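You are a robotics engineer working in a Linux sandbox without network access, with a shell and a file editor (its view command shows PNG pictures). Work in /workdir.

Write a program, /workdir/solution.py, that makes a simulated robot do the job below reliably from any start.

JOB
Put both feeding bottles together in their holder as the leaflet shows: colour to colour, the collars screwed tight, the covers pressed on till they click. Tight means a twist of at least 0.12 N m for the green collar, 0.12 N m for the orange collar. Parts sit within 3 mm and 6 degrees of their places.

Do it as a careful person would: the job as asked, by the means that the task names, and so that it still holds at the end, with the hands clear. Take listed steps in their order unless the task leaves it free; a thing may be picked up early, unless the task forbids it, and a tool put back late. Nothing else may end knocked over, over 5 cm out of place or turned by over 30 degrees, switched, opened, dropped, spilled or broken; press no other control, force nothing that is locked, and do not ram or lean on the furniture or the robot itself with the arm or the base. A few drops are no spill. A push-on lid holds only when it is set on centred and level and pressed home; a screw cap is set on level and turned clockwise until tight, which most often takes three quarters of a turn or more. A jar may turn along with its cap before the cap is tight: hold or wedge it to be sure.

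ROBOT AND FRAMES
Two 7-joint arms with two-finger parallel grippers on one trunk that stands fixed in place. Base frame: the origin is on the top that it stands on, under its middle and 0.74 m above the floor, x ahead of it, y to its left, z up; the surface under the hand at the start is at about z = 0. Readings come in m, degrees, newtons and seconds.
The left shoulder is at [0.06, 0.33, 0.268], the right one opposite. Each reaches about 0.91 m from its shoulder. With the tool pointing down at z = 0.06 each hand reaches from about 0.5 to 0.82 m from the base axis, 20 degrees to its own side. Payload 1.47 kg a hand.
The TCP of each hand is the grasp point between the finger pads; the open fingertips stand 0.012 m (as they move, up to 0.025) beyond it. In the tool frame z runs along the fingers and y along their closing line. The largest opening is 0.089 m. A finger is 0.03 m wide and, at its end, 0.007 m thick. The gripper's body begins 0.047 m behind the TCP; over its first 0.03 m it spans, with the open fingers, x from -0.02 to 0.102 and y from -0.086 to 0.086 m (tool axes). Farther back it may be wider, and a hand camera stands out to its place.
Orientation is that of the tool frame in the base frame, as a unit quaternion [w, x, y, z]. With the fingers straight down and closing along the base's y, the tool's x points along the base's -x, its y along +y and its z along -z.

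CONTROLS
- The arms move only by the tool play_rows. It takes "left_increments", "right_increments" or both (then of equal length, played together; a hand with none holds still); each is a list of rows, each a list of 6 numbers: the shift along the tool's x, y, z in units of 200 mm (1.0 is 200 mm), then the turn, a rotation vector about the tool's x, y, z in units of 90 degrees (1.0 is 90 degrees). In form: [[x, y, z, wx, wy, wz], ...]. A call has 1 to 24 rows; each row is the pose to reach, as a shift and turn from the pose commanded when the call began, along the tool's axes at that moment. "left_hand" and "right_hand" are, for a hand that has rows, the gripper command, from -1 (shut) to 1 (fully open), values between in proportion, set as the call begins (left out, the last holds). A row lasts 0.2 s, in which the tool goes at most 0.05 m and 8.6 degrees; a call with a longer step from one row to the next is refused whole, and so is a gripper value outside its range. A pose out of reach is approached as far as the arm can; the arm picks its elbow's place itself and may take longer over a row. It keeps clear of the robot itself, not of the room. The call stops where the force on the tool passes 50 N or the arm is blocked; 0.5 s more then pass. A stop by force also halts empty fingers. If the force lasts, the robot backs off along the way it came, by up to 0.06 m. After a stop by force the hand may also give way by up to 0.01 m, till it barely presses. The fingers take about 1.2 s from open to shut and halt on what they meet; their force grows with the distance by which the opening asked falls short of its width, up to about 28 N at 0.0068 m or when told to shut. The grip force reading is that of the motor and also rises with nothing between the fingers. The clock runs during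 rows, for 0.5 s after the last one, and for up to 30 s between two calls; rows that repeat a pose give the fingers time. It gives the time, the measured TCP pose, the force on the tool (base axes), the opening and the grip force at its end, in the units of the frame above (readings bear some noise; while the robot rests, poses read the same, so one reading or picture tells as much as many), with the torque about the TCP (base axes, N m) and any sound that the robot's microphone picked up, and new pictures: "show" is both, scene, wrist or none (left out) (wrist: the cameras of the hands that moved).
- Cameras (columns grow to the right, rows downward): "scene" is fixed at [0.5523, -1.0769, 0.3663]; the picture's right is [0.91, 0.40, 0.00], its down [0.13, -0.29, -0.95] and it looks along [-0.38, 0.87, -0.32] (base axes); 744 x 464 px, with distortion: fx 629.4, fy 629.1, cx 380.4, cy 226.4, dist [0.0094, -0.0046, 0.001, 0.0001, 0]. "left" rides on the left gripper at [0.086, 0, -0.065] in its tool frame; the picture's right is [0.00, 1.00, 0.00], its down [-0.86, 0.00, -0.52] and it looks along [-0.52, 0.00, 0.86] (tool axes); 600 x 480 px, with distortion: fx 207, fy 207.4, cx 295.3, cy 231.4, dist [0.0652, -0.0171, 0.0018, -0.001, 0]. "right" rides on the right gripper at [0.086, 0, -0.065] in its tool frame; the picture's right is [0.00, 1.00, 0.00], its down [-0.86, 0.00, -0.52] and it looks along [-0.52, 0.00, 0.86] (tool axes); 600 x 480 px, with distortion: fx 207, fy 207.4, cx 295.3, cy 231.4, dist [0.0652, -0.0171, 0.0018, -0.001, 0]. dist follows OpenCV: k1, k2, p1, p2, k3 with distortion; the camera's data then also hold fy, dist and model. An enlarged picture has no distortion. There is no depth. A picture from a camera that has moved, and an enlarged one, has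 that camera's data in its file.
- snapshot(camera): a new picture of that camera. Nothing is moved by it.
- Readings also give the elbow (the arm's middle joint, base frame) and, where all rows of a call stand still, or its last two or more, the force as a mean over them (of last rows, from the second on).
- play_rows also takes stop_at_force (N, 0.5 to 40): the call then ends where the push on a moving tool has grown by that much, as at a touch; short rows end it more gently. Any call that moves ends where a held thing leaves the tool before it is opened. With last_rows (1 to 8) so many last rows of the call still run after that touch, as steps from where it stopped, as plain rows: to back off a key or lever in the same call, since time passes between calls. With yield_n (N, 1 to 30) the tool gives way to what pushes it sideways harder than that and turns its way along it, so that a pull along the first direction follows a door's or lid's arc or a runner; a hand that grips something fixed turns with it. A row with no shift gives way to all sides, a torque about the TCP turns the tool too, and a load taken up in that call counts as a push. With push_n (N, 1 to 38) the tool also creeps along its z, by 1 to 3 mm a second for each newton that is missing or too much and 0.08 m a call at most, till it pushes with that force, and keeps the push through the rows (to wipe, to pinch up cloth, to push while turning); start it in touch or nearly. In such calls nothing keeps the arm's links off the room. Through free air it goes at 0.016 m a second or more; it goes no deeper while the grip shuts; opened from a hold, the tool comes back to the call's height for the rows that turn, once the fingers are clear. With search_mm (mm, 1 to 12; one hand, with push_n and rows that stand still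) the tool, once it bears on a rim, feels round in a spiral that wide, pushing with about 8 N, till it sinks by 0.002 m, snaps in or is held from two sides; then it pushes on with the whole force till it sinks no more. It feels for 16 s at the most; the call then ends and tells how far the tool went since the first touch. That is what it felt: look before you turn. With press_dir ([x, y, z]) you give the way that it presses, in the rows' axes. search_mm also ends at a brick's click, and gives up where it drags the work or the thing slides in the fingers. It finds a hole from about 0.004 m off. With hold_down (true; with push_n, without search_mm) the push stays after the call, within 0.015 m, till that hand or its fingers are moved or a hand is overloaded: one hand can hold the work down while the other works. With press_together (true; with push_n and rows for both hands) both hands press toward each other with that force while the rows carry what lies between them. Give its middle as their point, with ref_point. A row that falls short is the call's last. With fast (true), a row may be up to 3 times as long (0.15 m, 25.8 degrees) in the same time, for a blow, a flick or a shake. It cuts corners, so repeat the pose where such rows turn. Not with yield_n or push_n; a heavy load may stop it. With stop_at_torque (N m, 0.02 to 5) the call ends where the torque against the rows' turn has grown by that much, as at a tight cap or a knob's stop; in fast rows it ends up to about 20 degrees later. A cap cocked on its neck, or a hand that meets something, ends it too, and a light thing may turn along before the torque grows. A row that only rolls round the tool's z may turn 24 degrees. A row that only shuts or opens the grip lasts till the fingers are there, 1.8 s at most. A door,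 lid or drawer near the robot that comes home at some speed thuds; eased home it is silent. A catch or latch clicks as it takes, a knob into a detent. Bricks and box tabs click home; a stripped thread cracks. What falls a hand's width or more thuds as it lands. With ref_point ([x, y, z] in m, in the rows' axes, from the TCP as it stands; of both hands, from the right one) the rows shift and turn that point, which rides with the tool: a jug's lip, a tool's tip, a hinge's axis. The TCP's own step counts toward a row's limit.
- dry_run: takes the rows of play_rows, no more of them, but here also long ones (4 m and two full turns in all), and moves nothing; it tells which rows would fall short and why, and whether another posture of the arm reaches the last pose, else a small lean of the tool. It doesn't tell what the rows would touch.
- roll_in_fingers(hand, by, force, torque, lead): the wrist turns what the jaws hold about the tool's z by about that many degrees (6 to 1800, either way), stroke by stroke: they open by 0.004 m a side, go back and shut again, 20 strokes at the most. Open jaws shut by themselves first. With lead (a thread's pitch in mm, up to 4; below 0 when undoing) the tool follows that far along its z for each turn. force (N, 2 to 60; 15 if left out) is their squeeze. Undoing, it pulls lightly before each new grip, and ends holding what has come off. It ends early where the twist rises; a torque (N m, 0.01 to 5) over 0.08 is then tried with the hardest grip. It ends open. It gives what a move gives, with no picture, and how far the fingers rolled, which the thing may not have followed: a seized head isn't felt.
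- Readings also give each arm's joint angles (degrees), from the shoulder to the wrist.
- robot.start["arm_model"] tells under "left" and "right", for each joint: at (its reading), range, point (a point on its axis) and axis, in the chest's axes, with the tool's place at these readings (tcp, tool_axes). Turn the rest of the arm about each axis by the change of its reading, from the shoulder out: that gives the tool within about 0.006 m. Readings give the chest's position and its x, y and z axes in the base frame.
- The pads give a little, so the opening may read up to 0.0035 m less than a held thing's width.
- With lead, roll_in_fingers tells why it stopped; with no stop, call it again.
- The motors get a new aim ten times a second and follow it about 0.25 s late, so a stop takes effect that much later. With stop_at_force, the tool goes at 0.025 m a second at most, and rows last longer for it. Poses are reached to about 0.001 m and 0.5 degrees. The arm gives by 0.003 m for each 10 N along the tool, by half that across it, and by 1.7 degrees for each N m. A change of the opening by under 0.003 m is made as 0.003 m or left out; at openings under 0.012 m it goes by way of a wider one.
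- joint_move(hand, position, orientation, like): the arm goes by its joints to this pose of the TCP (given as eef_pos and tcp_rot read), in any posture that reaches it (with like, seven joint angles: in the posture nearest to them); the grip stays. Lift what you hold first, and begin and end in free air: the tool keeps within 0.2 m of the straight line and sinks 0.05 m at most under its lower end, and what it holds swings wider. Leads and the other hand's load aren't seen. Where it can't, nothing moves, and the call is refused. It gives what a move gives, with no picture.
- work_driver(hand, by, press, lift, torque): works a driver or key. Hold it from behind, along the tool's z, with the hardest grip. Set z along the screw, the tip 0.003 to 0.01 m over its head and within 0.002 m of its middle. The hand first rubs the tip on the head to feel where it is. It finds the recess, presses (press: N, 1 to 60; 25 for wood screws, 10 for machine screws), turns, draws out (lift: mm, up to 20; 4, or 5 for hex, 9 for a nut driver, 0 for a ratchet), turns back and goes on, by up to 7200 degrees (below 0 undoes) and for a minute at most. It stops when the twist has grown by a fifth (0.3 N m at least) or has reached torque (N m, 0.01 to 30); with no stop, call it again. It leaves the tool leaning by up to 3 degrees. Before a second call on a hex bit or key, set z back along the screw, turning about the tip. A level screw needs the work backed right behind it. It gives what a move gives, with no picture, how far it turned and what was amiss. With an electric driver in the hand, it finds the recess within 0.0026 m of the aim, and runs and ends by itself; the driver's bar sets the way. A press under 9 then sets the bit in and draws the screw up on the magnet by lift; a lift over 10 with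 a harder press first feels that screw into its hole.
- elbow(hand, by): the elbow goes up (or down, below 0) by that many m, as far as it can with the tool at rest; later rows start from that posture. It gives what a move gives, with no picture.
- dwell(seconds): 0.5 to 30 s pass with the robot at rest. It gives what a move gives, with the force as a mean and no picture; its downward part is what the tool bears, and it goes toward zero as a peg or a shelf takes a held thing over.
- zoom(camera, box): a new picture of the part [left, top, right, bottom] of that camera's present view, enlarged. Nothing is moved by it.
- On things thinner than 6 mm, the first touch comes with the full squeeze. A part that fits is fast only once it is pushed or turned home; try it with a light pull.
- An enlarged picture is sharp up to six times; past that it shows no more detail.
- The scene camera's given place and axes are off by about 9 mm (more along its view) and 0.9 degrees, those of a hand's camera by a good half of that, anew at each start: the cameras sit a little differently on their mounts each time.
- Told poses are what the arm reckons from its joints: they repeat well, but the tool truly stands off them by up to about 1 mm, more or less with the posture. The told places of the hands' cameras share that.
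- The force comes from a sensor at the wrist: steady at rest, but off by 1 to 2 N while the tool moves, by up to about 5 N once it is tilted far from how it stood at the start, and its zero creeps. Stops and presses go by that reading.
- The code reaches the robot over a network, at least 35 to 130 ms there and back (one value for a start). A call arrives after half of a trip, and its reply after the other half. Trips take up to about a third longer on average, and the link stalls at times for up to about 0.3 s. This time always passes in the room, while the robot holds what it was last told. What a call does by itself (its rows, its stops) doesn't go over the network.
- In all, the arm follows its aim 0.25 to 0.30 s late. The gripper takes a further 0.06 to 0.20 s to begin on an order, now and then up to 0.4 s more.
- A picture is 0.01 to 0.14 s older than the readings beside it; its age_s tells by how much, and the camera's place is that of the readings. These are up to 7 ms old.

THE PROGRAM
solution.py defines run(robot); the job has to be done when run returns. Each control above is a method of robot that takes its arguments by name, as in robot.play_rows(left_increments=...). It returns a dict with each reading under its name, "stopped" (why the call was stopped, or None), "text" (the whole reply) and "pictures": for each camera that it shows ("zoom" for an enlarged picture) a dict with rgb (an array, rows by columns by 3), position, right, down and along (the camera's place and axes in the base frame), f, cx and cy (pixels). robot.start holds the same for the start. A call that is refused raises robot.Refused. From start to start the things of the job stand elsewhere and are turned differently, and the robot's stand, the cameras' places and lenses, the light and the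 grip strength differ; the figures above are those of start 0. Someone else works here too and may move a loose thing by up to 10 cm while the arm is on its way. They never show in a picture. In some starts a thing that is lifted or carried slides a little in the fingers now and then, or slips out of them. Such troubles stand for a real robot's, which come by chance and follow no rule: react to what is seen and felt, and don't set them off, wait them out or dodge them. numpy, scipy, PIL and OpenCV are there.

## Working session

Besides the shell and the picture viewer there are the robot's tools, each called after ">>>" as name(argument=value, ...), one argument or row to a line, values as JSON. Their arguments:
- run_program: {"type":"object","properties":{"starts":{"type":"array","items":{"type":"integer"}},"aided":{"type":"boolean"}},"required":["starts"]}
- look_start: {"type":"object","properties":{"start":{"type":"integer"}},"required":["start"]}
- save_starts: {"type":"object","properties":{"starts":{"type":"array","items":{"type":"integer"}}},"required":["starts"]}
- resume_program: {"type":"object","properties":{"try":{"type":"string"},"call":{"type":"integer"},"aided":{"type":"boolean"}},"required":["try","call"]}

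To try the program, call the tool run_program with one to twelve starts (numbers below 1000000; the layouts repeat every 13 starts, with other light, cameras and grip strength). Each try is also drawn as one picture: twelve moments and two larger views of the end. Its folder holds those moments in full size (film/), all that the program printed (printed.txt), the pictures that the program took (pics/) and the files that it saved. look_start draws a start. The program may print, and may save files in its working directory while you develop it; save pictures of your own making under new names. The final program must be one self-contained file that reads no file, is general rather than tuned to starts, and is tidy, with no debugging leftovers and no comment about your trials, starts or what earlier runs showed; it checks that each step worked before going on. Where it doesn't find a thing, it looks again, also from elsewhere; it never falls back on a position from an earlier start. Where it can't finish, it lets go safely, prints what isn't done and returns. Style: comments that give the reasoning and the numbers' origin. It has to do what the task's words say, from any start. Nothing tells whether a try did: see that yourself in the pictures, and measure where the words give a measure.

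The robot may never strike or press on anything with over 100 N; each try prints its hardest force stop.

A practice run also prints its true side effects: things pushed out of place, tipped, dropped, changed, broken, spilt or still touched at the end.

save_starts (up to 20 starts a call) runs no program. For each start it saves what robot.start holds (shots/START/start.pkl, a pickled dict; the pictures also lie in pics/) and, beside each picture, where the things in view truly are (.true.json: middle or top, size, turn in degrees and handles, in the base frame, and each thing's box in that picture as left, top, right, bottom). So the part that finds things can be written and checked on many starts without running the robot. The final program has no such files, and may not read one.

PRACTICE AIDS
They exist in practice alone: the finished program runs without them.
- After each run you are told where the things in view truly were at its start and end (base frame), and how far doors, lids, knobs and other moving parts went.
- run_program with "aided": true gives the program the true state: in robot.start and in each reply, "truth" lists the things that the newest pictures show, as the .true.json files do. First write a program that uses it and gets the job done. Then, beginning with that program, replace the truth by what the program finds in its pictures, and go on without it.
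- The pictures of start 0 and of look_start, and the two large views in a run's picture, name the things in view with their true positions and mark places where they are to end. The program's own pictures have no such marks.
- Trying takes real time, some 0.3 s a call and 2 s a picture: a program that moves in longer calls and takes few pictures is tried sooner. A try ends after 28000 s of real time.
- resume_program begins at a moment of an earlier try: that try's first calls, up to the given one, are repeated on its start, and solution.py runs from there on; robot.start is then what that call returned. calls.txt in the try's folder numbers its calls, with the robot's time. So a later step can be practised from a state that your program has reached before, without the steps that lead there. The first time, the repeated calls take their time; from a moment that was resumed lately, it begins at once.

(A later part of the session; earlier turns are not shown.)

```bash
cd /workdir; cat src/d_*.py src/e_*.py
```

```text
# ---------------------------------------------------------------- the arm

OPEN = 0.089
SHOULDER = BASE + 0.268 * UP
DOWN = np.diag([1.0, -1.0, -1.0])       # fingers down, the camera's side toward x


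class Trouble(Exception):
    """A step did not work out; it may be tried again."""


class Dropped(Trouble):
    """The part is no longer in the hand."""


def hand_at(position, yaw, hold):
    """The tool's pose when a frame in which it has the pose `hold` stands upright at that position."""
    return pose_of(position, turn(yaw * UP)) @ hold


def raised(pose, by):
    return pose_of(by * UP) @ pose


def at_least(pose, height):
    return raised(pose, max(height - pose[2, 3], 0))


def difference(a, b):
    """The shift and the rotation vector (degrees) from pose a to pose b, along a's axes."""
    step = np.linalg.inv(a) @ b
    return step[:3, 3], Rotation.from_matrix(step[:3, :3]).as_rotvec(degrees=True)


def in_steps(start, poses, length, swing):
    """The straight way through the poses, cut into steps of at most that length and swing."""
    steps = []
    for pose in poses:
        shift, rotation = difference(start, pose)
        count = int(max(np.linalg.norm(shift) / length, np.linalg.norm(rotation) / swing)) + 1
        steps += [start @ pose_of(shift * i / count, turn(rotation * i / count)) for i in range(1, count + 1)]
        start = pose
    return steps


def arc(start, goal):
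    """Poses on a way round the arm's foot, the wrist turning the way that keeps its last joint in range."""
    def polar(pose):
        out, yaw = pose[:3, 3] - BASE, bearing(pose[:3, 0])
        values = [np.hypot(out[0], out[1]), wrap(bearing(out) - 45) + 45, out[2], wrap(yaw - bearing(out))]
        return np.r_[values, Rotation.from_matrix(turn(-yaw * UP) @ pose[:3, :3] @ DOWN).as_rotvec(degrees=True)]

    a, b, mast = polar(start), polar(goal), bearing(MAST - BASE)
    swing = abs(b[1] - a[1]) + abs(b[3] - a[3])
    poses = []
    for share in np.linspace(0, 1, min(int(swing / 15) + 2, 14))[1:]:
        radius, side, z, twist, *lean = a + share * (b - a)
        # Nearer than 0.2 m to its foot the arm cannot turn the hand freely, so the way bulges outward.
        radius += max(0.2 - radius, 0) * min(3 * share, 3 - 3 * share, 1) * min(swing / 60, 1)
        # Farther out than that, the camera would not get past the mast.
        if share < 1 and min(a[1], b[1]) < mast < max(a[1], b[1]):
            radius = min(radius, 0.2 + 0.006 * max(abs(side - mast) - 15, 0))
        pose = pose_of(BASE + radius * heading(side) + z * UP, turn((side + twist) * UP) @ turn(lean) @ DOWN)
        while share < 1 and elbow_room(pose) < 0.025:
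            pose = pose_of(0.005 * heading(side)) @ pose
        poses.append(pose)
    return poses


class Arm:
    """The right arm, which does all the work, and its camera."""

    def __init__(self, robot):
        self.robot, self.state = robot, robot.start
        self.lens = robot.start["pictures"]["right"]
        self.camera_error = np.eye(4)
        self.clicks = 0         # how many the microphone has picked up

    def call(self, control, **arguments):
        try:
            reply = getattr(self.robot, control)(**arguments)
        except self.robot.Refused as refusal:
            raise Trouble(f"{control} was refused: {refusal}") from None
        if "right_eef_pos" in reply:
            self.state = reply
        self.clicks += any(word in str(reply.get("heard")) for word in ("snap", "click"))
        if "left the tool" in (reply.get("stopped") or ""):
            raise Dropped("the part slipped out of the fingers")
        return reply

    def pose(self, hand="right"):
        w, x, y, z = self.state[hand + "_tcp_rot"]
        return pose_of(self.state[hand + "_eef_pos"], Rotation.from_quat([x, y, z, w]).as_matrix())

    @property
    def opening(self):
        return self.state["right_width"]

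    def rows(self, poses, hand="right"):
        steps = (difference(self.pose(hand), pose) for pose in poses)
        return [np.r_[shift / 0.2, rotation / 90].tolist() for shift, rotation in steps]

    def reaches(self, poses):
        # A dry run takes 24 rows; the first ones, high up in the air, are thinned out if need be.
        while len(poses) > 24:
            poses = poses[1:8:2] + poses[8:]
        try:
            return "fall short" not in self.call("dry_run", right_increments=self.rows(poses))["text"]
        except Trouble:
            return False

    def play(self, poses, length=0.045, swing=8.0, **options):
        """Moves through the poses until something stops the arm; returns the last reply."""
        steps = in_steps(self.pose(), poses, length, swing)
        if options.get("fast"):
            steps.append(steps[-1])
        while True:
            reply = self.call("play_rows", right_increments=self.rows(steps[:22]), **options)
            steps = steps[22:]
            if reply["stopped"] or not steps:
                return reply
            steps = in_steps(self.pose(), steps[:1], length, swing) + steps[1:]

    def move(self, poses, opening=None, **options):
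        """A move through free air, which has to arrive."""
        if opening is not None:
            options["right_hand"] = 2 * opening / OPEN - 1
        if options.get("fast"):
            options.update(length=0.07, swing=16.0)
        reply = self.play(poses, **options)
        shift, rotation = difference(self.pose(), poses[-1])
        if reply["stopped"] or np.linalg.norm(shift) > 0.008 or np.linalg.norm(rotation) > 3:
            raise Trouble(f"the arm did not arrive ({reply['stopped'] or 'out of reach'})")

    def lift(self, by):
        self.play([raised(self.pose(), by)], length=0.025)

    def push_down(self, force, poses=None, **options):
        """Presses straight down with that force, standing still or moving through the poses."""
        rows = [[0] * 6] * 12 if poses is None else self.rows(poses)
        return self.call("play_rows", right_increments=rows, push_n=force, press_dir=(-self.pose()[2, :3]).tolist(),
                         **options)

    def grip(self, opening):
        """Gives the order until the fingers are there or have closed on something: now and then they begin late."""
        for _ in range(4):
            try:
                self.call("play_rows", right_increments=[[0] * 6], right_hand=2 * opening / OPEN - 1)
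            except Dropped:
                continue    # a soft part that gives way under the pads stops the call just like one that slips out
            if abs(self.opening - opening) < 0.004 or self.holds() and self.opening > opening:
                return

    def holds(self):
        """Whether something is between the pads. At rest the motor is idle, unless they are shut on each other."""
        return self.state["right_grip_force"] > 1 and self.opening > 0.003

    def look(self):
        return View(self.call("snapshot", camera="right")["pictures"]["right"], self.camera_error, self.opening)

    def look_closely(self, point, size):
        """An enlarged picture that shows a ball of that diameter round the point."""
        camera = self.pose() @ MOUNT
        wide = View(dict(self.lens, position=camera[:3, 3], right=camera[:3, 0], down=camera[:3, 1],
                         along=camera[:3, 2]), self.camera_error, self.opening)
        whole = np.array(wide.rgb.shape[1::-1])
        half = whole / 2 * np.clip(size * wide.pixels_per_metre(point) / whole[1], 1 / 6, 1)
        middle = np.clip(wide.project(point), half, whole - half)
        reply = self.call("zoom", camera="right", box=[int(v) for v in np.r_[middle - half, middle + half]])
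        return View(reply["pictures"]["zoom"], self.camera_error, self.opening)


def hand_points(opening):
    """Points on the hand's skin in the tool frame, from the data sheet and from side views of it."""
    pad, tip = opening / 2, fingertip(opening)
    finger = [(pad, tip), (pad + 0.007, tip), (pad + 0.011, tip - 0.015), (pad + 0.015, tip - 0.03),
              (pad + 0.024, tip - 0.045), (pad + 0.042, tip - 0.06), (pad + 0.042, tip - 0.085)]
    points = [(x, side * y, z) for y, z in finger for x in (-0.015, 0, 0.015) for side in (-1, 1)]
    slices = [(-0.022, 0.022, 0.05, -0.047), (-0.032, 0.032, 0.052, -0.08),         # body
              (-0.04, 0.04, 0.052, -0.12), (-0.045, 0.045, 0.045, -0.17), (-0.06, 0.06, 0.06, -0.23),
              (0.07, 0.09, 0.018, -0.047), (0.065, 0.102, 0.018, -0.058),           # camera and its stick
              (0.04, 0.102, 0.018, -0.082),
              (-0.065, -0.035, 0.02, -0.07), (-0.065, -0.035, 0.02, -0.12)]         # box at the back
    for back, front, half, z in slices:
        points += product(np.linspace(back, front, 4), np.linspace(-half, half, int(half / 0.008) + 1), [z])
    return np.array(points)


def wrist_centre(pose):
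    """Where the fifth and sixth joints meet: 0.247 m behind the TCP and 76 mm off its axis, toward the arm's foot."""
    along, middle = pose[:3, 2], apply(pose, -0.247 * UP)
    inward = unit(at_height(BASE - middle, 0))
    return middle + 0.076 * unit(inward - (inward @ along) * along)


def elbow_room(pose):
    """How far the wrist is from the 0.134 m off the shoulder at which the elbow is at its end."""
    return np.linalg.norm(wrist_centre(pose) - SHOULDER) - 0.134


def is_cramped(pose):
    """Nearer in than this, the arm swings its elbow aside and moves are apt to stick."""
    return elbow_room(pose) < 0.009


def is_stretched(pose):
    """Upper arm and forearm are 0.649 m long together."""
    return np.linalg.norm(wrist_centre(pose) - SHOULDER) > 0.64


# ---------------------------------------------------------------- the things and the room they take

class Kind:
    """What all parts of one kind share. Lengths are given in mm; heights on the part count from its foot."""

    def __init__(self, name, solid, marks, colour=None, paint=(), anchors=(), waists=(), lying=90, topples=0,
                 foot=0, seat=0, tips=0, width=0, squash=1, earns=0.55):
        self.name, self.solid = name, solid
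        self.marks = marks                          # for a bottle's colour, how it looks from above
        self.colour = colour                        # its own colour, where that is not the bottle's
        self.paint = solid.surface(paint)           # points that have that colour
        self.anchors = np.array(anchors) * MM       # heights round which it gathers
        self.waists = np.array(waists) * MM         # (height, radius) where it is taken if it has fallen, best first
        self.lying = lying                          # its tilt when it lies on its side
        self.topples = topples                      # a tilt from which it surely falls back on its foot
        self.foot = foot * MM                       # height of its foot where it waits
        self.seat = seat * MM                       # height of its foot once it is set on
        self.tips = tips * MM                       # how far down the fingertips go on it
        self.width = width * MM                     # how wide it is between the pads there
        self.squash = squash                        # the share of its width that a soft part keeps in the grip
        self.earns = earns                          # its edge score in a close picture, when it is on its seat

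    def hold(self, lean):
        """The tool's pose in the part's frame. When it leans, the fingertips' low corner keeps their height."""
        sine = np.sin(np.radians(lean))
        tips = pose_of([-0.018 * sine, 0, self.tips + 0.015 * abs(sine)], turn([0, lean, 0]) @ DOWN)
        return tips @ pose_of([0, 0, -fingertip(self.width * self.squash)])


def side_hold(height, radius, lean):
    """The tool's pose in the frame of a part that it takes across a waist, at any angle to its axis."""
    beyond = 0.012 if radius > 0.025 else 0.007
    return pose_of(height * UP, turn([0, lean, 0]) @ DOWN) @ pose_of((beyond - fingertip(2 * radius)) * UP)


# Seats add up from the socket's floor at 8 mm. `topples` is about half the angle at which a part balances.
SOCKETS = Kind("socket", SOCKET, lambda colour: SOCKET_MARKS)
BOTTLES = Kind("bottle", BOTTLE, lambda colour: BOTTLE_MARKS, paint=(11, 14, 77, 79), anchors=(12, 45, 78),
               waists=((60, 26.1), (30, 26.1), (105, 18)), topples=6, seat=8, tips=56, width=52.2)
VENTS = Kind("vent tube", VENT, lambda colour: VENT_MARKS, "blue", paint=(40, 70, 76, 84, 90, 96), anchors=(86,),
             waists=((89.5, 17.5), (42, 4), (20, 4)), lying=81, foot=8, seat=32, tips=78, width=35, earns=0.66)
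TEATS = Kind("teat", TEAT, lambda colour: TEAT_MARKS, "orange", paint=(2, 6, 12, 18, 24, 36), anchors=(12,),
             waists=((2, 17.5), (38, 6.2)), lying=109, topples=32, seat=123, tips=4.2, width=26.5, squash=0.7,
             earns=0.68)
COLLARS = Kind("collar", COLLAR, collar_marks, paint=(4, 9, 14, 19), anchors=(11,),
               waists=((8, 23.3),), topples=36, seat=115, tips=3, width=46.6)
COVERS = Kind("cover", COVER, cover_marks, paint=(6, 16, 26, 36, 43), anchors=(21,),
              waists=((7, 24.6),), lying=97, topples=26, seat=128, tips=3, width=49.4, squash=0.86, earns=0.52)
STEPS = (BOTTLES, VENTS, TEATS, COLLARS, COVERS)
COLOURS = ("green", "orange")
RIM, COLLAR_TIGHT, COVER_HOME = 0.120, 0.110, 0.126
THREAD_PITCH, THREAD_TURNS = 0.003, 540


class Part:
    """What is known of one part, and how far the work on it has got."""

    def __init__(self, kind, colour):
        self.kind, self.colour, self.solid = kind, colour, kind.solid
        self.pose = None                # None while its place is unknown or it is in the hand
        self.placed = kind is SOCKETS
        self.astray = False             # it may have fallen, so it need not be standing
        self.left_at = None             # where the hand let go of it, until it has been seen there
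        self.doubted = False            # it is set on, but has yet to be seen sitting right
        self.misses = 0                 # how often in a row the hand has failed to take it where it fell
        self.turned = 0                 # how far a collar has been screwed on
        self.clicked = False            # a cover has been heard to snap on
        self.fastened = False

    def __str__(self):
        if self.kind in (SOCKETS, VENTS, TEATS):
            return f"{self.kind.name} of the {self.colour} bottle"
        return f"{self.colour} {self.kind.name}"

    @property
    def position(self):
        return self.pose[:3, 3]

    @property
    def done(self):
        return self.fastened if self.kind in (COLLARS, COVERS) else self.placed

    @property
    def hue(self):
        return self.kind.colour or self.colour

    @property
    def visible_solid(self):
        """Socket and bottle hide the lower end of what stands in them."""
        covered = {BOTTLES: 30, VENTS: 87}
        return self.solid.upper(covered[self.kind]) if self.placed and self.kind in covered else self.solid

    def posts(self):
        """Upright cylinders (x, y, radius, top) that together contain the part."""
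        if tilt_of(self.pose) < 5:
            # None is so thin that it could slip between the points that stand for the hand.
            return [(*self.position[:2], max(r, 0.01), self.position[2] + z) for r, z in self.solid.profile[1:]]
        heights = np.linspace(0, self.solid.height, int(self.solid.height / 0.008))
        radii = self.solid.radius_at(heights) + 0.002
        return [(x, y, r, z + r) for (x, y, z), r in zip(apply(self.pose, heights[:, None] * UP), radii)]


class Pile:
    """Parts one on another, in a frame on the table under them; stands in for a Solid."""

    def __init__(self, parts):
        self.layers = [(part.visible_solid, part.position[2] * UP) for part in parts]

    def edges(self, eye):
        found = []
        for index, (solid, foot) in enumerate(self.layers):
            points, directions = solid.edges(eye - foot)
            points, free = points + foot, np.ones(len(points), bool)
            for upper, its_foot in self.layers[index + 1:]:
                free &= ~upper.hides(eye - its_foot, points - its_foot)
            found.append((points[free], directions[free]))
        return tuple(map(np.concatenate, zip(*found)))


class Room:
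    """Where everything stands, as far as it is known."""

    def __init__(self):
        self.parts = {(kind, colour): Part(kind, colour) for kind in (SOCKETS, *STEPS) for colour in COLOURS}
        self.leaflet = None
        self.pegs = []          # of the drying stand

    def standing(self, but=()):
        return [part for part in self.parts.values() if part.pose is not None and part not in but]

    def stack(self, colour):
        """The socket of that colour's bottle and what is on it, from the bottom up."""
        return [part for part in self.parts.values() if part.colour == colour and part.placed]

    def stack_under(self, point):
        """The stack in or on which that point lies, or None."""
        return next((stack for stack in map(self.stack, COLOURS) if apart(stack[0].position, point) < 0.025), None)

    def move_stack(self, colour, position):
        for part in self.stack(colour):
            part.pose = pose_of(at_height(position, 0 if part.pose is None else part.position[2]))

    def clearance(self, points, but=()):
        """How near the points come to any thing (a lower bound)."""
        posts = [post for part in self.standing(but) for post in part.posts()] + [(*BASE[:2], 0.05, 0.2)]
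        posts += [(*peg[:2], radius, top) for peg in self.pegs for radius, top in ((0.008, 0.044), (0.036, 0.008))]
        sockets = [part.position for part in self.standing(but) if part.kind is SOCKETS]
        if len(sockets) == 2:
            posts += [(*place[:2], 0.046, 0.008) for place in np.linspace(*sockets, 5)]
        posts, points = np.array(posts), points.reshape(-1, 3)
        off = np.hypot(points[:, :1] - posts[:, 0], points[:, 1:2] - posts[:, 1]) - posts[:, 2]
        nearest = np.maximum(off, points[:, 2:] - posts[:, 3]).min()
        if self.leaflet is not None:
            # The leaflet's place is known to about 8 mm across its edge and 20 mm along it.
            x, y, z = apply(np.linalg.inv(self.leaflet), points).T
            before = (LEAFLET_DEPTH * z - LEAFLET_HEIGHT * y) / np.hypot(LEAFLET_DEPTH, LEAFLET_HEIGHT)
            sides = [np.abs(x) - LEAFLET_WIDTH / 2 - 0.02, before - 0.006, y - LEAFLET_DEPTH - 0.02, z - LEAFLET_HEIGHT]
            nearest = min(nearest, np.max(sides, axis=0).min())
        return nearest

    def hides(self, eye, points, but=()):
        hidden = leaflet_hides(self.leaflet, eye, points)
        middle = points.mean(0) if len(points) else eye
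        for part in self.standing(but):
            # Only a part near the line of sight is worth the test.
            if np.linalg.norm(np.cross(part.position - eye, unit(middle - eye))) < 0.09 + part.solid.height:
                to_part = np.linalg.inv(part.pose)
                hidden |= part.solid.hides(apply(to_part, eye), apply(to_part, points))
        return hidden
```

```bash
cd /workdir; cat src/h_*.py src/i_*.py; grep -n "MAST\|BASE =" src/*.py; cat dev/build.sh
```

```text
# ---------------------------------------------------------------- screwing and pressing

TIGHT = 0.16            # N m: the 0.12 asked for, and a margin for the sensor
MOST_TWIST = 0.3        # a stroke ends here, to spare the thread


class Fitter(Handler):
    """Fastens the parts that have been set on."""

    def choose_sweep(self, collar, opening):
        """A hold on the collar, and the yaws between which the hand can turn it in one stroke."""
        position, but = at_height(collar.position, COLLAR_TIGHT), self.room.stack(collar.colour)
        side, options = bearing(position - BASE), []
        for lean in LEANS[:5]:
            poses = {twist: hand_at(position, side + twist, COLLARS.hold(lean)) for twist in range(-120, 121, 10)}
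            free = [twist for twist, pose in poses.items()
                    if self.room.clearance(self.swept([pose, raised(pose, 0.05)], opening), but) > 0.008]
            for first, span in ((first, span) for first in free for span in (160, 120, 90, 60, 40)):
                twists = range(first, first - span - 1, -10)
                if all(twist in free for twist in twists):
                    cramped = any(is_cramped(poses[twist]) for twist in twists)
                    merit = span - abs(2 * first - span) / 4 - 3 * lean - 150 * cramped
                    options.append((merit, lean, side + first, span, [poses[twist] for twist in twists[::2]]))
        for _, lean, first, span, poses in sorted(options, key=lambda option: -option[0])[:60]:
            way = self.route(raised(poses[0], 0.06))
            if way is not None and self.arm.reaches(way + poses):
                return COLLARS.hold(lean), first, first - span
        raise Trouble(f"no room to turn the {collar}")

    def twist(self, axis):
        """The wrist's torque about the upright line through that point; clockwise turning makes it positive."""
        state = self.arm.state
        return state["right_wrist_torque"][2] + np.cross(self.arm.pose()[:3, 3] - axis, state["right_ft_force"])[2]

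    def stroke(self, axis, angle, push, opening):
        """Grips the collar, turns it clockwise while pressing it down, and lets go. Returns angle and twist."""
        self.arm.grip(0)
        if not self.arm.holds() or abs(self.arm.opening - COLLARS.width) > 0.004:
            self.arm.grip(opening)
            raise Trouble("the fingers missed the collar")
        start = self.arm.pose()
        about, count = pose_of(at_height(axis, 0)), min(int(np.ceil(angle / (8 if angle > 45 else 4))), 22)
        poses = [about @ pose_of(np.zeros(3), turn(-angle * i / count * UP)) @ np.linalg.inv(about) @ start
                 for i in range(1, count + 1)]
        # Still rows come first, so that the push has built up when the turn begins.
        reply = self.arm.push_down(push, [start] * min(24 - count, 6) + poses, stop_at_torque=MOST_TWIST)
        turned, loaded = -wrap(bearing(self.arm.pose()[:3, 0]) - bearing(start[:3, 0])), self.twist(axis)
        self.arm.grip(opening)
        # After a stop the arm slackens at once, so the reading no longer shows the twist.
        return turned, MOST_TWIST if "torque grew" in (reply["stopped"] or "") else loaded - self.twist(axis)

    def screw(self, collar):
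        """Only friction in the socket holds the bottle: 0.012 to 0.016 N m for each newton that presses it down."""
        opening = 2 * COLLAR.radius + 0.014
        hold, first, last = self.choose_sweep(collar, opening)
        self.travel(raised(hand_at(collar.position, first, hold), 0.06), opening)
        self.check_stack(collar.colour)
        if self.lower(hand_at(collar.position, first, hold), 0.03, 6) > 0.002:
            raise Trouble(f"the fingers met something at the {collar}")
        # 7 N holds the bottle against the free thread's 0.03 N m. Over its last 25 degrees the thread drags
        # and the bottle may turn along, so only a firmer stroke counts as proof.
        twist = 0
        for push in [7] * 24 + [14, 17, 20, 14, 20]:
            left = THREAD_TURNS + 10 - collar.turned
            if push == 7 and (left < 5 or twist > TIGHT):
                continue
            turned, twist = self.stroke(collar.position, min(first - last, left if push == 7 else 40), push, opening)
            collar.turned += turned
            foot = max(COLLARS.seat - THREAD_PITCH * collar.turned / 360, COLLAR_TIGHT)
            collar.pose = pose_of(at_height(collar.position, foot))
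            if push > 7 and twist > TIGHT:
                break
            # The arm gave by 0.3 mm a newton, and its aim is still that much too deep.
            now, place = bearing(self.arm.pose()[:3, 0]), collar.position + 0.0003 * push * UP
            yaws = np.linspace(now, now + wrap(first - now), int(abs(wrap(first - now)) / 15) + 2)[1:]
            stopped = self.arm.play([hand_at(place, yaw, hold) for yaw in yaws], 0.07, 16, fast=True)["stopped"]
            if stopped:
                raise Trouble(stopped)
        self.arm.lift(0.065)
        if twist <= TIGHT:
            raise Trouble(f"the {collar} does not get tight")
        collar.pose = pose_of(at_height(collar.position, COLLAR_TIGHT))
        self.check_stack(collar.colour)
        collar.fastened = True
        print(f"The {collar} is tight, at {twist:.2f} N m.")

    def press(self, cover):
        """Presses on the cover's flat top with the shut fingertips: a grip on its sides would slide."""
        but = self.room.stack(cover.colour)
        for cramped, lean in ((cramped, lean) for cramped in (False, True) for lean in LEANS):
            # A leaning hand touches with the fingertips' low corner.
            corner = pose_of([-0.013 * bool(lean), 0, -fingertip(0)])
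            hold = pose_of(COVER.height * UP, turn([0, lean, 0]) @ DOWN) @ corner
            yaw = self.choose_yaw(cover.position, hold, 0.04, 0, but, 0.004, cramped)
            if yaw is not None:
                break
        else:
            raise Trouble(f"no way to press the {cover}")
        self.travel(raised(hand_at(cover.position, yaw, hold), 0.04), 0)
        self.check_stack(cover.colour)
        clicks = self.arm.clicks
        if self.lower(raised(hand_at(cover.position, yaw, hold), -0.008), 0.015, 4) < 0.001:
            raise Trouble(f"the fingers did not meet the {cover}")
        self.arm.push_down(30)
        self.arm.lift(0.055)
        cover.clicked |= self.arm.clicks > clicks
        if not cover.clicked:
            raise Trouble(f"the {cover} did not click")
        cover.pose = pose_of(at_height(cover.position, COVER_HOME))
        self.check_stack(cover.colour)
        cover.fastened = True
        print(f"The {cover} has clicked on.")


# ---------------------------------------------------------------- the job

# A picture with nothing usable in it can make a fit break down; that counts as a step gone wrong too.
FAILURES = (Trouble, ValueError, cv2.error)


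class Job(Fitter):
    """Decides what to do next, and what to do when that fails."""

    def prepare(self):
        """Finds the things and calibrates the camera, looking again from elsewhere if need be."""
        self.park_left_arm()
        for attempt in range(4):
            try:
                self.look_round(12 * attempt)
                collars = [self.room.parts[COLLARS, colour] for colour in COLOURS]
                collars = [collar for collar in collars if collar.pose is not None]
                if not collars or not self.holder_seen:
                    raise Trouble("the holder or the collars are not to be seen")
                # The hand can circle the collar that is farthest from the arm's foot best.
                self.calibrate_camera(max(collars, key=lambda collar: apart(collar.position, BASE)))
                if not self.holder_seen:
                    raise Trouble("the holder is not to be seen")
                return
            except FAILURES as trouble:
                last = trouble
        raise last

    def advance(self, part):
        """Does the next thing that brings the part nearer to being done."""
        self.raise_elbow()
        if self.held:
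            return self.put(part) if self.held is part and self.exact else self.set_down(self.held)
        if part.placed:
            return self.screw(part) if part.kind is COLLARS else self.press(part)
        if part.left_at is not None:
            point, part.left_at = part.left_at, None
            if not self.inspect(part, point):
                raise Trouble(f"the {part} is not where it was let go")
        if part.pose is None:
            self.search_for(part)
        if self.is_seated(part):
            part.pose, part.placed, part.doubted = pose_of(self.seat_of(part)[0]), True, True
        elif tilt_of(part.pose) == 0 and (plan := self.plan_pick(part)):
            self.pick_standing(part, plan)
        elif tilt_of(part.pose) > 0 and (grasp := self.choose_grasp(part)):
            self.pick_fallen(part, grasp)
        else:
            self.shove_out(part)

    def is_seated(self, part):
        """Whether a part has come to rest on its seat by itself."""
        half = part.solid.height / 2 * UP
        off = apply(part.pose, half) - self.seat_of(part)[0] - half
        # A collar on the neck has caught the thread and would lift the bottle; the grip that turns it squares it.
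        slant, sunk = (12, 0.007) if part.kind is COLLARS else (5, 0.0035)
        return np.hypot(off[0], off[1]) < 0.004 and -sunk < off[2] < 0.0035 and tilt_of(part.pose) < slant

    def recover(self, part, count):
        """Gets the hand clear after a step went wrong, and looks at how things stand now."""
        self.arm.call("dwell", seconds=1.5)     # time for the fingers to close in if they are empty
        if self.held and self.arm.holds():
            self.exact &= abs(self.arm.opening - self.width) < 0.005
            if not self.exact and count < 3:
                return
        else:
            if self.arm.holds():
                self.arm.grip(min(self.arm.opening + 0.014, OPEN))
            if self.held:
                self.held.astray, self.held = True, None
            if not part.placed and (part.astray or count > 1):
                part.pose, part.astray = None, True
        if part.left_at is None:
            self.look_round(10 * (count % 3))
            if self.held and not self.holder_seen:
                # The part in the hand covers much of each picture.
                self.set_down(self.held)
                self.look_round()

    def due(self, colours):
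        """The first part in the leaflet's order that is not done, or None."""
        parts = (self.room.parts[kind, colour] for kind in STEPS for colour in colours)
        return next((part for part in parts if not part.done), None)

    def work(self):
        """Goes through the leaflet's steps. A bottle that cannot be finished does not hold up the other."""
        colours, steps, troubles, trouble = list(COLOURS), Counter(), Counter(), None
        while part := self.due(colours):
            steps[part] += 1
            try:
                if trouble:
                    self.recover(part, troubles[part])
                else:
                    self.advance(part)
                trouble = None
            except FAILURES as new:
                trouble = str(new)
                print(f"Trouble with the {part}: {trouble}.")
                troubles[part] += 1
                self.snags.append(self.arm.pose())
            # A part takes three steps at the most, and some six more each time it falls.
            if steps[part] > 36 and not part.done:
                print(f"Giving up on the {part}.")
                colours.remove(part.colour)

    def withdraw(self):
        """Leaves nothing in the hand, and takes the hand clear."""
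        for attempt in range(3):
            try:
                if self.held and attempt < 2:
                    self.set_down(self.held)
                elif self.held:
                    # With no free spot to be had, the part is let go where it first touches down.
                    self.lower(raised(self.arm.pose(), 0.03 - self.arm.pose()[2, 3]), 1, 4)
                    self.let_go(0.024, 0.1)
                return self.go_home()
            except FAILURES:
                self.held = self.held if self.arm.holds() else None


def run(robot):
    job = Job(robot)
    try:
        job.prepare()
        job.work()
    except FAILURES as trouble:
        print(f"Cannot begin: {trouble}.")
    job.withdraw()
    undone = [str(part) for part in job.room.parts.values() if not part.done]
    print("Not done: " + ", ".join(undone) + "." if undone else "Both bottles are put together.")
src/c_search.py:5:BASE = np.array([0.06, -0.33, 0.0])     # the right arm's foot
src/c_search.py:6:MAST = np.zeros(3)
src/c_search.py:16:    return (from_base > 0.065) & (from_base < 0.8) & (np.linalg.norm(GRID - MAST[:2], axis=-1) > 0.06)
src/d_arm.py:55:    a, b, mast = polar(start), polar(goal), bearing(MAST - BASE)
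#!/bin/bash
cd /workdir; cat src/[a-z]_*.py > solution.py
if [ "$1" != final ]; then cat dev/debug.py >> solution.py; [ -n "$2" ] && cat $2 >> solution.py; [ -n "$1" ] && echo "DEV.update($1)" >> solution.py; fi
python3 -c "exec(open('solution.py').read())" && wc -l solution.py
```

```bash
cd /workdir; cat dev/e9.py; cat dev/debug.py; ls runs | tail -20; cat dev/hl.sh
```

```text
def run(robot):
    job = Job(robot); job.park_left_arm(); job.go_home(); job.travel(lookout(0.30, 15, 0.30), OPEN)
    for pos in (np.array([0.012, -0.091, 0]),):
        side = bearing(pos - BASE); print('at', pos, 'twist:', list(range(-150, 151, 15)))
        for lean in (-30, -15, 0, 10, 20, 32):
            row = ''
            for tw in range(-150, 151, 15):
                pose = hand_at(pos, side + tw, COLLARS.hold(lean)); way = job.route(raised(pose, 0.125)); n = 0
                for shift in (0, 0.01, 0.025):
                    if way is None or not job.arm.reaches(way + [pose, pose_of(shift * unit(MAST - pos)) @ pose]): break
                    n += 1
                row += ' ' + ('?' if way is None else '.123'[n])
            print(f'lean {lean:4}', row)


# ======== development wrapper (not in the final file)
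import pickle, time, traceback
LOG = []; TXT = []; N = dict(call=0, pic=0, truth=[], depth=0)
np.set_printoptions(precision=1, suppress=True, linewidth=200)
_print = print
def print(*a):
    if not str(a[0]).startswith(('Trouble with', 'The ')): _print(*a)
def say(*a): TXT.append(' '.join(str(x) for x in a))
def true_near(p, kind=None):
    c = [(np.linalg.norm(np.array([*t['centre'][:2], t['foot_top_z'][0]]) - p), i) for i, t in enumerate(N['truth'])
         if kind is None or t['name'].endswith(kind.name.replace('socket', 'holder'))]
    return N['truth'][min(c)[1]] if c else None
def true_off(p, kind):
    t = true_near(p, kind)
    if t is None: return ''
    q = np.array([*t['centre'][:2], t['foot_top_z'][0]])
    if kind is SOCKETS: q = min((q + g * 0.055 * heading(t['yaw']) for g in (-1, 1)), key=lambda x: apart(x, p))
    return f"err={(p - q) * 1e3} tilt={t['tilt']}"
_call = Arm.call
def call(self, control, **k):
    N['call'] += 1
    try: r = _call(self, control, **k)
    except Dropped:
        say(f"    #{N['call']} t={self.state['clock']} DROP at p={self.pose()[:3,3]*1e3} w={self.opening*1e3:.1f} heard={self.state.get('heard')}"); raise
    if r.get('truth'): N['truth'] = r['truth']
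    for c in r.get('pictures', {}).values(): N['pic'] += 1; c['n'] = N['pic']
    if control not in ('dry_run', 'zoom', 'snapshot'):
        p = self.pose(); o = {a: (np.round(b, 2).tolist() if a != 'right_increments' else len(b)) for a, b in k.items() if a in ('right_increments', 'right_hand', 'push_n', 'stop_at_force', 'yield_n', 'search_mm')}
        ex = [l[:110] for l in r['text'].split('\n') if not l.startswith(('left_', 'right_', 'clock', 'chest')) and 'joints allow' not in l]
        say(f"    #{N['call']} t={r['clock']} {list(o.values())} p={p[:3,3]*1e3} tw={wrap(bearing(p[:3,0])-bearing(p[:3,3]-BASE)):.0f} ln={180-tilt_of(p):.1f} F={r['right_ft_force']} T={r['right_wrist_torque'][2]} w={r['right_width']*1e3:.1f} g={r['right_grip_force']} e={r['right_elbow'][2]*1e3:.0f}", ex or '', r.get('heard') or '')
    elif control == 'dry_run' and 'fall short' in r['text']: say(f"    #{N['call']} dry:", r['text'][r['text'].find('fall short'):][10:130])
    return r
Arm.call = call
_vi = View.__init__
def vi(self, picture, error, opening): _vi(self, picture, error, opening); self.n = picture.get('n')
View.__init__ = vi
def vrec(v): return dict(n=v.n, error=v.error, opening=v.opening, call=N['call'], truth=N['truth'])
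_fs = fit_standing
def fit_standing(views, solid, position, reach, hidden=None):
    q, s = _fs(views, solid, position, reach, hidden); N['fit'] = (views, position, q, s); N.setdefault('fits', []).append(N['fit']); N['fits'] = N['fits'][-3:]; return q, s
def wrap_method(name, after=None):
    f = getattr(Job, name)
    def g(self, *a, **k):
        if after is None: say(f"{name} {' '.join(str(x) for x in a if isinstance(x, (Part, str)))} #{N['call']}")
        r = None
        try:
            r = f(self, *a, **k); return r
        except Trouble as t:
            if not getattr(t, 'said', 0): say('  TROUBLE', t); t.said = 1
            raise
        finally:
            if after: after(self, r, *a)
    setattr(Job, name, g)
def a_measure(self, r, part, *a):
    views, p0, q, s = N['fit']
    if views[0].n != N['pic']: return
    say(f"  measure {part} pic{views[0].n} moved={(q-p0)[:2]*1e3} score={s:.2f}", true_off(q, part.kind))
    LOG.append(dict(vrec(views[0]), what='measure', kind=part.kind.name, colour=part.colour, placed=part.placed, p0=p0, q=q, score=s))
def a_stack(self, r, colour):
    fs = [f for f in N['fits'] if f[0] and f[0][0].n == N['pic']]
    if not fs: return
    top = self.room.stack(colour)[-1]; views, p0, q, s = fs[0]
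    say(f"  stack {top} pic{N['pic']} moved={(q-p0)[:2]*1e3} scores={[round(float(f[3]), 2) for f in fs]} top={(fs[1][2]-q)[:2]*1e3 if len(fs) > 1 else ''}", true_off(at_height(q, top.position[2]), top.kind))
    LOG.append(dict(vrec(views[0]), what='measure', kind=top.kind.name, colour=colour, placed=True, p0=at_height(p0, top.position[2]), q=at_height(q, top.position[2]), score=s))
def true_in_tool(self, tag):
    p = self.arm.pose(); t = true_near((p @ np.linalg.inv(self.hold))[:3, 3], self.held.kind)
    return f"{tag} true-mine middle (tool) {apply(np.linalg.inv(p), np.array(t['centre'])) * 1e3 - apply(np.linalg.inv(self.hold), self.held.solid.height / 2 * UP) * 1e3} tilt {t['tilt']}" if t else ''
def a_hand(self, r):
    if self.held: say(f"  hold pic{N['pic']} hold={self.hold[:3,3]*1e3} exact={self.exact}", true_in_tool(self, ''))
_fa = Job.recognise
def recognise(self, part, views, point):
    t0 = time.process_time(); r = _fa(self, part, views, point); N['any'] = (views, point, r, time.process_time() - t0); return r
Job.recognise = recognise
def a_inspect(self, r, part, point):
    if r is None: return
    if 'any' not in N: return say('  inspect: no views', point * 1e3)
    views, _, (pose, s), dt = N.pop('any')
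    if pose is None: return say('  inspect: nothing at', point * 1e3, [v.n for v in views], [(t['centre'], t['tilt']) for t in N['truth'] if t['name'].endswith(part.kind.name)])
    mid = apply(pose, part.solid.height / 2 * UP); t = true_near(mid, part.kind)
    say(f"  inspect {part} pics{[v.n for v in views]} at {point*1e3} -> mid {mid*1e3} tilt {tilt_of(pose):.0f} to {bearing(pose[:3,2]):.0f} s={s:.2f} {dt:.0f}s", f"true {np.array(t['centre'])*1e3} tilt {t['tilt']}" if t else '')
    for v in views: LOG.append(dict(vrec(v), what='inspect', kind=part.kind.name, colour=part.colour, point=point, fit=pose, score=s, others=[(o.kind.name, o.pose) for o in self.room.standing([part])], leaflet=self.room.leaflet))
def a_find(self, r, views):
    say('  found', [f"{p.kind.name[:3]}{p.colour[0]} {np.round(p.position[:2]*1e3).astype(int).tolist()}" for p in self.room.standing() if not p.placed or p.kind is SOCKETS], 'missing', [str(m) for m in self.room.parts.values() if m.pose is None])
    LOG.append(dict(what='survey', views=[vrec(v) for v in views], parts=[(o.kind.name, o.colour, o.pose, o.placed) for o in self.room.parts.values()]))
def a_cal(self, r, c): say('  camera', self.arm.camera_error[:3, 3] * 1e3, np.round(difference(np.eye(4), self.arm.camera_error)[1], 2).tolist())
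for n_, a_ in (('measure', a_measure), ('check_stack', a_stack), ('check_hold', a_hand), ('inspect', a_inspect), ('find_all', a_find), ('calibrate_camera', a_cal)): wrap_method(n_, a_)
for n_ in ('pick_standing', 'pick_fallen', 'shove_out', 'find_vent_in_hand', 'put', 'set_down', 'screw', 'press', 'look_round', 'search_for'): wrap_method(n_)
class Stop(BaseException): pass
STATES = {}
def dump_state(job):
    return dict(parts={(k.name, c): {a: b for a, b in vars(p).items() if a not in ('kind', 'solid')} for (k, c), p in job.room.parts.items()},
                leaflet=job.room.leaflet, pegs=job.room.pegs, error=job.arm.camera_error, lens={a: b for a, b in job.arm.lens.items() if a != 'rgb'},
                held=job.held and (job.held.kind.name, job.held.colour), hold=job.hold, exact=job.exact, width=job.width, outline=job.outline and dict(vars(job.outline)))
def load_state(robot, path, call):
    st = pickle.loads(pickle.load(open(path + '/states.pkl', 'rb'))[call]); lens = dict(st['lens'], rgb=np.zeros((480, 600, 3), np.uint8))
    robot.start.setdefault('pictures', {}).setdefault('right', lens)
    job = Job(robot); job.arm.lens = lens; job.arm.camera_error = st['error']; job.room.leaflet = st['leaflet']; job.room.pegs = st['pegs']
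    for (k, c), p in job.room.parts.items():
        vars(p).update(st['parts'][k.name, c])
        if st['held'] == (k.name, c): job.held = p
    job.hold, job.exact, job.width = st['hold'], st['exact'], st.get('width', 0)
    if st['outline']: job.outline = Outline.__new__(Outline); vars(job.outline).update(st['outline'])
    if 'right_eef_pos' not in robot.start: job.arm.call('dwell', seconds=0.5)
    return job
_adv = Job.advance
def advance(self, part):
    STATES[N['call']] = pickle.dumps(dump_state(self)); flush()
    if sum('TROUBLE' in l for l in TXT) > DEV.get('troubles', 4): raise Stop('troubles')
    if self.arm.state['clock'] > DEV.get('clock', 800): raise Stop('clock')
    if DEV.get('until') and DEV['until'](self, part): raise Stop('until')
    try:
        if DEV.get('hook') and DEV['hook'](self, part): return
        return _adv(self, part)
    except Trouble as t:
        if not getattr(t, 'said', 0): say('  TROUBLE', t); t.said = 1
        raise
    except Exception:
        say('  TROUBLE EXC', traceback.format_exc()[-900:]); raise
Job.advance = advance
_rec = Job.recover
def recover(self, part, count):
    if sum('TROUBLE' in l for l in TXT) > DEV.get('troubles', 4): raise Stop('troubles')
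    try: return _rec(self, part, count)
    except Trouble: raise
    except Exception:
        say('  TROUBLE EXC', traceback.format_exc()[-900:]); raise
Job.recover = recover
_stroke = Job.stroke
def stroke(self, *a):
    r = _stroke(self, *a); say(f"  stroke push={a[2]} turned={r[0]:.0f} twist={r[1]:.3f}"); N['twist'] = N.get('twist', []) + [round(r[1], 2)] * bool(r[1] > 0.12); return r
Job.stroke = stroke
def flush():
    open('log.txt', 'w').write('\n'.join(TXT) + '\n'); pickle.dump(LOG, open('log.pkl', 'wb')); pickle.dump(STATES, open('states.pkl', 'wb'))
_run = run
def run(robot):
    import resource
    t0 = time.process_time()
    try:
        if isinstance(DEV.get('resume'), list):
            def at(r): return float([l for l in open(f'/workdir/runs/{r[0]}/calls.txt') if l.split()[0] == str(r[1])][0].split()[1])
            now = robot.start.get('clock') or robot.dwell(seconds=0.5)['clock'] - 0.5
            DEV['resume'] = min(DEV['resume'], key=lambda r: abs(at(r) - now))
        if DEV.get('resume'):
            N['call'] = DEV['resume'][1]; job = load_state(robot, '/workdir/runs/' + DEV['resume'][0], DEV['resume'][1])
            if DEV.get('survey'): job.look_round()
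            job.work()
        else: _run(robot)
    except (Exception, Stop) as e:
        say(traceback.format_exc()[-900:]); print('EXC', repr(e)[:200])
    tr = [l.replace('the ', '').replace(' of ', ' ') for l in TXT if 'TROUBLE' in l]
    print(f"calls {N['call']} pics {N['pic']} cpu {time.process_time()-t0:.0f}s {resource.getrusage(0).ru_maxrss>>10}MB twists {[float(t) for t in N.get('twist', [])]} troubles:", [l[10:60] for l in tr if 'TEST' not in l][:8])
    flush()
DEV = {}
055_start114
055_start116
055_start117
056_start101
056_start103
056_start106
056_start110
056_start111
056_start113
056_start116
056_start117
057_start102
057_start103
057_start105
057_start108
057_start112
057_start113
057_start115
057_start118
058_start108
#!/bin/bash
# high-level log
grep -vE "^    #|^  stroke|^  hold|^  measure|^  stack" /workdir/runs/$1/log.txt | sed -e 's/ of the / /g' -e 's/the //g' -e 's/; commanded pose.*//' -e 's/  */ /g' | cut -c1-${2:-170}
```

```bash
cd /workdir; cat src/b_*.py
```

```text
# ---------------------------------------------------------------- pictures

# The hand camera's place in the tool frame, as the data sheet gives it.
MOUNT = pose_of([0.086, 0, -0.0642],
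                Rotation.from_matrix(np.array([[0, 1, 0], [-0.856, 0, -0.517], [-0.517, 0, 0.856]]).T).as_matrix())


class View:
    """A picture of the hand camera. `error` is how the camera truly sits against its told place."""

    def __init__(self, picture, error, opening):
        self.rgb = np.asarray(picture["rgb"], np.float32)
        self.focal = np.array([picture["f"], picture.get("fy", picture["f"])])
        self.centre = np.array([picture["cx"], picture["cy"]])
        self.dist = picture.get("dist")
        axes = np.c_[picture["right"], picture["down"], picture["along"]]
        self.told = pose_of(picture["position"], Rotation.from_matrix(axes).as_matrix())
        self.tool = self.told @ np.linalg.inv(MOUNT)
        self.error, self.opening = error, opening
        self.load = None        # a held part that is in the way: its Solid, and the room's pose in its frame
        self.gradients = {}

    @property
    def camera(self):
        return self.told @ self.error

    def project(self, points):
        local = apply(np.linalg.inv(self.camera), points)
        xy = local[..., :2] / np.maximum(local[..., 2:], 1e-3)
        if self.dist is not None:
            k1, k2, p1, p2, _ = self.dist
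            x, y = xy[..., 0], xy[..., 1]
            r2 = x * x + y * y
            # The lens model holds only inside the picture; past its corners it would fold back.
            scale = 1 + k1 * np.minimum(r2, 3.5) + k2 * np.minimum(r2, 3.5) ** 2
            xy = np.stack([x * scale + 2 * p1 * x * y + p2 * (r2 + 2 * x * x),
                           y * scale + 2 * p2 * x * y + p1 * (r2 + 2 * y * y)], -1)
        return xy * self.focal + self.centre

    def pixels_per_metre(self, point):
        return self.focal[0] / max(apply(np.linalg.inv(self.camera), point)[2], 0.03)

    def sees(self, points):
        """Whether the points lie in the picture and not behind the fingers, the gripper's body or its load."""
        pixel = self.project(points)
        seen = ((pixel > 2) & (pixel < np.array(self.rgb.shape[1::-1]) - 3)).all(-1)
        to_tool = np.linalg.inv(self.tool)
        eye, local = apply(to_tool, self.camera[:3, 3]), apply(to_tool, points)
        pad, tip = self.opening / 2 - 0.8 * MM, fingertip(self.opening) + 1 * MM
        for side in ([1, 1, 1], [1, -1, 1]):
            for low, high in (([-0.0155, pad, -0.03], [0.0155, pad + 0.009, tip]),
                              ([-0.0155, pad, -0.03], [0.0155, pad + 0.016, tip - 0.016]),
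                              ([-0.02, pad, -0.1], [0.02, pad + 0.045, tip - 0.04]),
                              ([-0.04, 0, -0.2], [0.04, 0.06, -0.06])):
                seen &= ~ray_hits_box(eye * side, local * side, low, high)
        if self.load is not None:
            solid, to_part = self.load
            seen[seen] = ~solid.hides(apply(to_part, self.camera[:3, 3]), apply(to_part, points[seen]))
        return seen

    def gradient(self, blur):
        """Colour gradients along columns and rows. The root evens out bright and dim light."""
        blur = 0.8 * 1.35 ** round(np.log(max(blur / 0.8, 1)) / np.log(1.35))      # few sizes, to save memory
        if blur not in self.gradients:
            self.gradients = dict(list(self.gradients.items())[-1:])
            smooth = cv2.GaussianBlur(np.sqrt(self.rgb / self.rgb.mean()), (0, 0), blur)
            self.gradients[blur] = [cv2.Sobel(smooth, cv2.CV_32F, *order) * blur / 8 for order in ((1, 0), (0, 1))]
        return self.gradients[blur]

    def contrast(self, pixels, normals, blur):
        """Edge strength at the pixels, across the given normals."""
        by_column, by_row = (sample(image, pixels) for image in self.gradient(blur))
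        return np.linalg.norm(by_column * normals[..., :1] + by_row * normals[..., 1:], axis=-1)


def sample(image, pixels):
    return cv2.remap(image, pixels.astype(np.float32), None, cv2.INTER_LINEAR)


EDGE = 0.02     # contrast of a faint but real edge; grain stays under half of it


def seen_edges(view, solid, pose, hidden=None):
    """The part's edge points that the view shows (part's frame), with their pixels and picture normals."""
    points, directions = solid.edges(apply(np.linalg.inv(pose), view.camera[:3, 3]))
    seen = view.sees(apply(pose, points))
    if hidden is not None:
        seen &= ~hidden(view.camera[:3, 3], apply(pose, points))
    points, directions = points[seen], directions[seen]
    pixels = view.project(apply(pose, points))
    along = unit(view.project(apply(pose, points + 0.2 * MM * directions)) - pixels)
    return points, pixels, along[:, ::-1] * [1, -1]


def match_edges(view, solid, pose, reach, hidden=None):
    """For each edge point the pixel of the nearest clear edge within reach, and a weight for it."""
    points, pixels, normals = seen_edges(view, solid, pose, hidden)
    if not len(points):
        return points, pixels, normals, np.zeros(0)
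    span = max(reach * view.pixels_per_metre(pose[:3, 3]), 2.0)
    steps = np.linspace(-span, span, 25)
    strength = view.contrast(pixels[:, None] + steps[:, None] * normals[:, None], normals[:, None], span / 5)
    left, middle, right = strength[:, :-2], strength[:, 1:-1], strength[:, 2:]
    merit = (middle >= left) * (middle > right) * np.sqrt(middle) * np.exp(-(steps[1:-1] / span) ** 2)
    best = np.arange(len(points)), merit.argmax(1)
    left, middle, right = left[best], middle[best], right[best]
    between = 0.5 * (right - left) / np.maximum(2 * middle - left - right, 1e-9)
    offset = steps[1:-1][best[1]] + np.clip(between, -0.5, 0.5) * (steps[1] - steps[0])
    return points, pixels + offset[:, None] * normals, normals, (merit[best] > 0) * ramp(middle, EDGE / 4, EDGE)


def edge_score(views, solid, pose, shifts=np.zeros((1, 3)), blur=0.4 * MM, hidden=None, most=1000):
    """How well the part's edges lie on the pictures' edges, for each shift of the part."""
    total, count = np.zeros(len(shifts)), 0
    for view in views:
        points, _, normals = seen_edges(view, solid, pose, hidden)
        points, normals = (values[::len(points) // most + 1] for values in (points, normals))
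        if len(points):
            pixels = view.project(apply(pose, points) + shifts[:, None])
            scale = blur * view.pixels_per_metre(pose[:3, 3])
            across = view.contrast(pixels, normals, scale)
            along = view.contrast(pixels, normals[:, ::-1] * [1, -1], scale)
            # Contrast along an edge speaks against it, so clutter earns nothing.
            total += ((across - along) / (across + along + EDGE)).sum(1)
            count += len(points)
    return total / max(count, 30)


def fit_edges(views, solid, pose, spread, hidden=None, reaches=(3, 2, 1.2, 0.8)):
    """The pose near the given one at which the edges fit best.

    spread: how far the part may be off, along (m) and about (degrees) the x, y, z of its present frame.
    """
    spread, start, change = np.array(spread, float), pose, np.zeros(6)

    def moved(by):
        return start @ pose_of(by[:3] * spread[:3], turn(by[3:] * spread[3:]))

    for reach in np.array(reaches) * MM:
        matches = [(view, view.pixels_per_metre(pose[:3, 3]), *match_edges(view, solid, pose, reach, hidden))
                   for view in views]

        def misfit(by):
            parts = [by * 0.3]
            for view, scale, points, pixels, normals, weights in matches:
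                off = ((view.project(apply(moved(by), points)) - pixels) * normals).sum(1)
                parts.append(weights * off / max(0.3 * reach * scale, 0.5))
            return np.concatenate(parts)

        change = least_squares(misfit, change, loss="cauchy", x_scale=1.0, max_nfev=8).x
        pose = moved(change)
    return pose


def fit_standing(views, solid, position, reach, hidden=None):
    """Where an upright part of known height stands within reach of the position, and its edge score."""
    step = max(reach / 10, 1 * MM)
    line = np.arange(-reach, reach + step / 2, step)
    shifts = np.array([(x, y, 0) for x in line for y in line if np.hypot(x, y) <= reach])
    pose = pose_of(position)
    pose[:3, 3] += shifts[edge_score(views, solid, pose, shifts, 0.6 * step, hidden).argmax()]
    pose = fit_edges(views, solid, pose, [0.005, 0.005, 0, 0, 0, 0], hidden)
    return pose[:3, 3], edge_score(views, solid, pose, hidden=hidden)[0]


def fit_any_pose(views, kind, point, colour_fits, hidden=None):
    """The pose and edge score of a part that may lie any way, with one of its anchors near the point."""
    solid, line = kind.solid, np.arange(-0.036, 0.0361, 0.003)
    ball = np.array([(x, y, z) for x in line for y in line for z in line if np.linalg.norm((x, y, z)) < 0.0165])
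    disc = np.array([(x, y, 0) for x in line for y in line if np.hypot(x, y) < 0.037])
    tries = []
    # Most parts come to rest flat on the table, and then their height is known.
    resting = [(tilt, True) for tilt in (0, kind.lying, 180) if point[2] < solid.height + 0.02]
    for tilt, rests in resting + [(tilt, False) for tilt in range(0, 181, 15)]:
        for side in np.linspace(0, 360, max(round(24 * (1 + rests) * np.sin(np.radians(tilt))), 1), endpoint=False):
            for anchor in kind.anchors:
                pose = pose_of(point, turn(side * UP) @ turn([0, tilt, 0])) @ pose_of(-anchor * UP)
                lowest = apply(pose, solid.skin)[:, 2].min()
                shifts = disc - lowest * UP if rests else ball[ball[:, 2] + lowest > -0.006]
                if len(shifts):
                    scores = edge_score(views, solid, pose, shifts, 2 * MM, hidden, most=50)
                    group = (rests, np.searchsorted([1, 50, 130], tilt))
                    tries.append((scores.max(), group, pose_of(shifts[scores.argmax()]) @ pose))
    tries.sort(key=lambda item: -item[0])
    best = None, 0

    def better(pose):
        pose = fit_edges(views, solid, pose, [0.01, 0.01, 0.01, 15, 15, 0], hidden, (6, 4, 3, 2, 1.2, 0.8))
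        score = edge_score(views, solid, pose, hidden=hidden)[0]
        possible = apply(pose, solid.skin)[:, 2].min() > -0.007 and colour_fits(pose)
        return (pose, score) if possible and score > best[1] else best

    # Standing, lying and upside down can look much alike, so the best of each group get a closer fit.
    for group in sorted({item[1] for item in tries}):
        starts = (pose for _, its_group, pose in tries if its_group == group and colour_fits(pose))
        for pose in islice(starts, 4 if group[1] == 2 else 2):
            best = better(pose)
    if best[0] is not None and tilt_of(best[0]) > 130:
        # A bottle's body and bands fit either way up, so the likelier way gets a second chance.
        middle = np.median(kind.anchors) * UP
        best = better(best[0] @ pose_of(middle, turn([180, 0, 0])) @ pose_of(-middle))
    return best


class Outline:
    """The edges of a gripped part just as one picture shows them, squashed or not; stands in for its Solid."""

    def __init__(self, view, solid, pose, squash=1):
        points, pixels, normals, weights = match_edges(view, solid, pose @ np.diag([1, squash, 1, 1]), 2 * MM)
        points = points * [1, squash, 1]
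        picture_axes = (pose[:3, :3].T @ view.camera[:3, :2]).T
        depth = apply(np.linalg.inv(view.camera) @ pose, points)[:, 2:]
        points = points + (pixels - view.project(apply(pose, points))) * depth / view.focal @ picture_axes
        self.points = points[weights > 0.7]
        self.directions = (normals[:, ::-1] * [-1, 1] @ picture_axes)[weights > 0.7]

    def edges(self, eye):
        return self.points, self.directions
```

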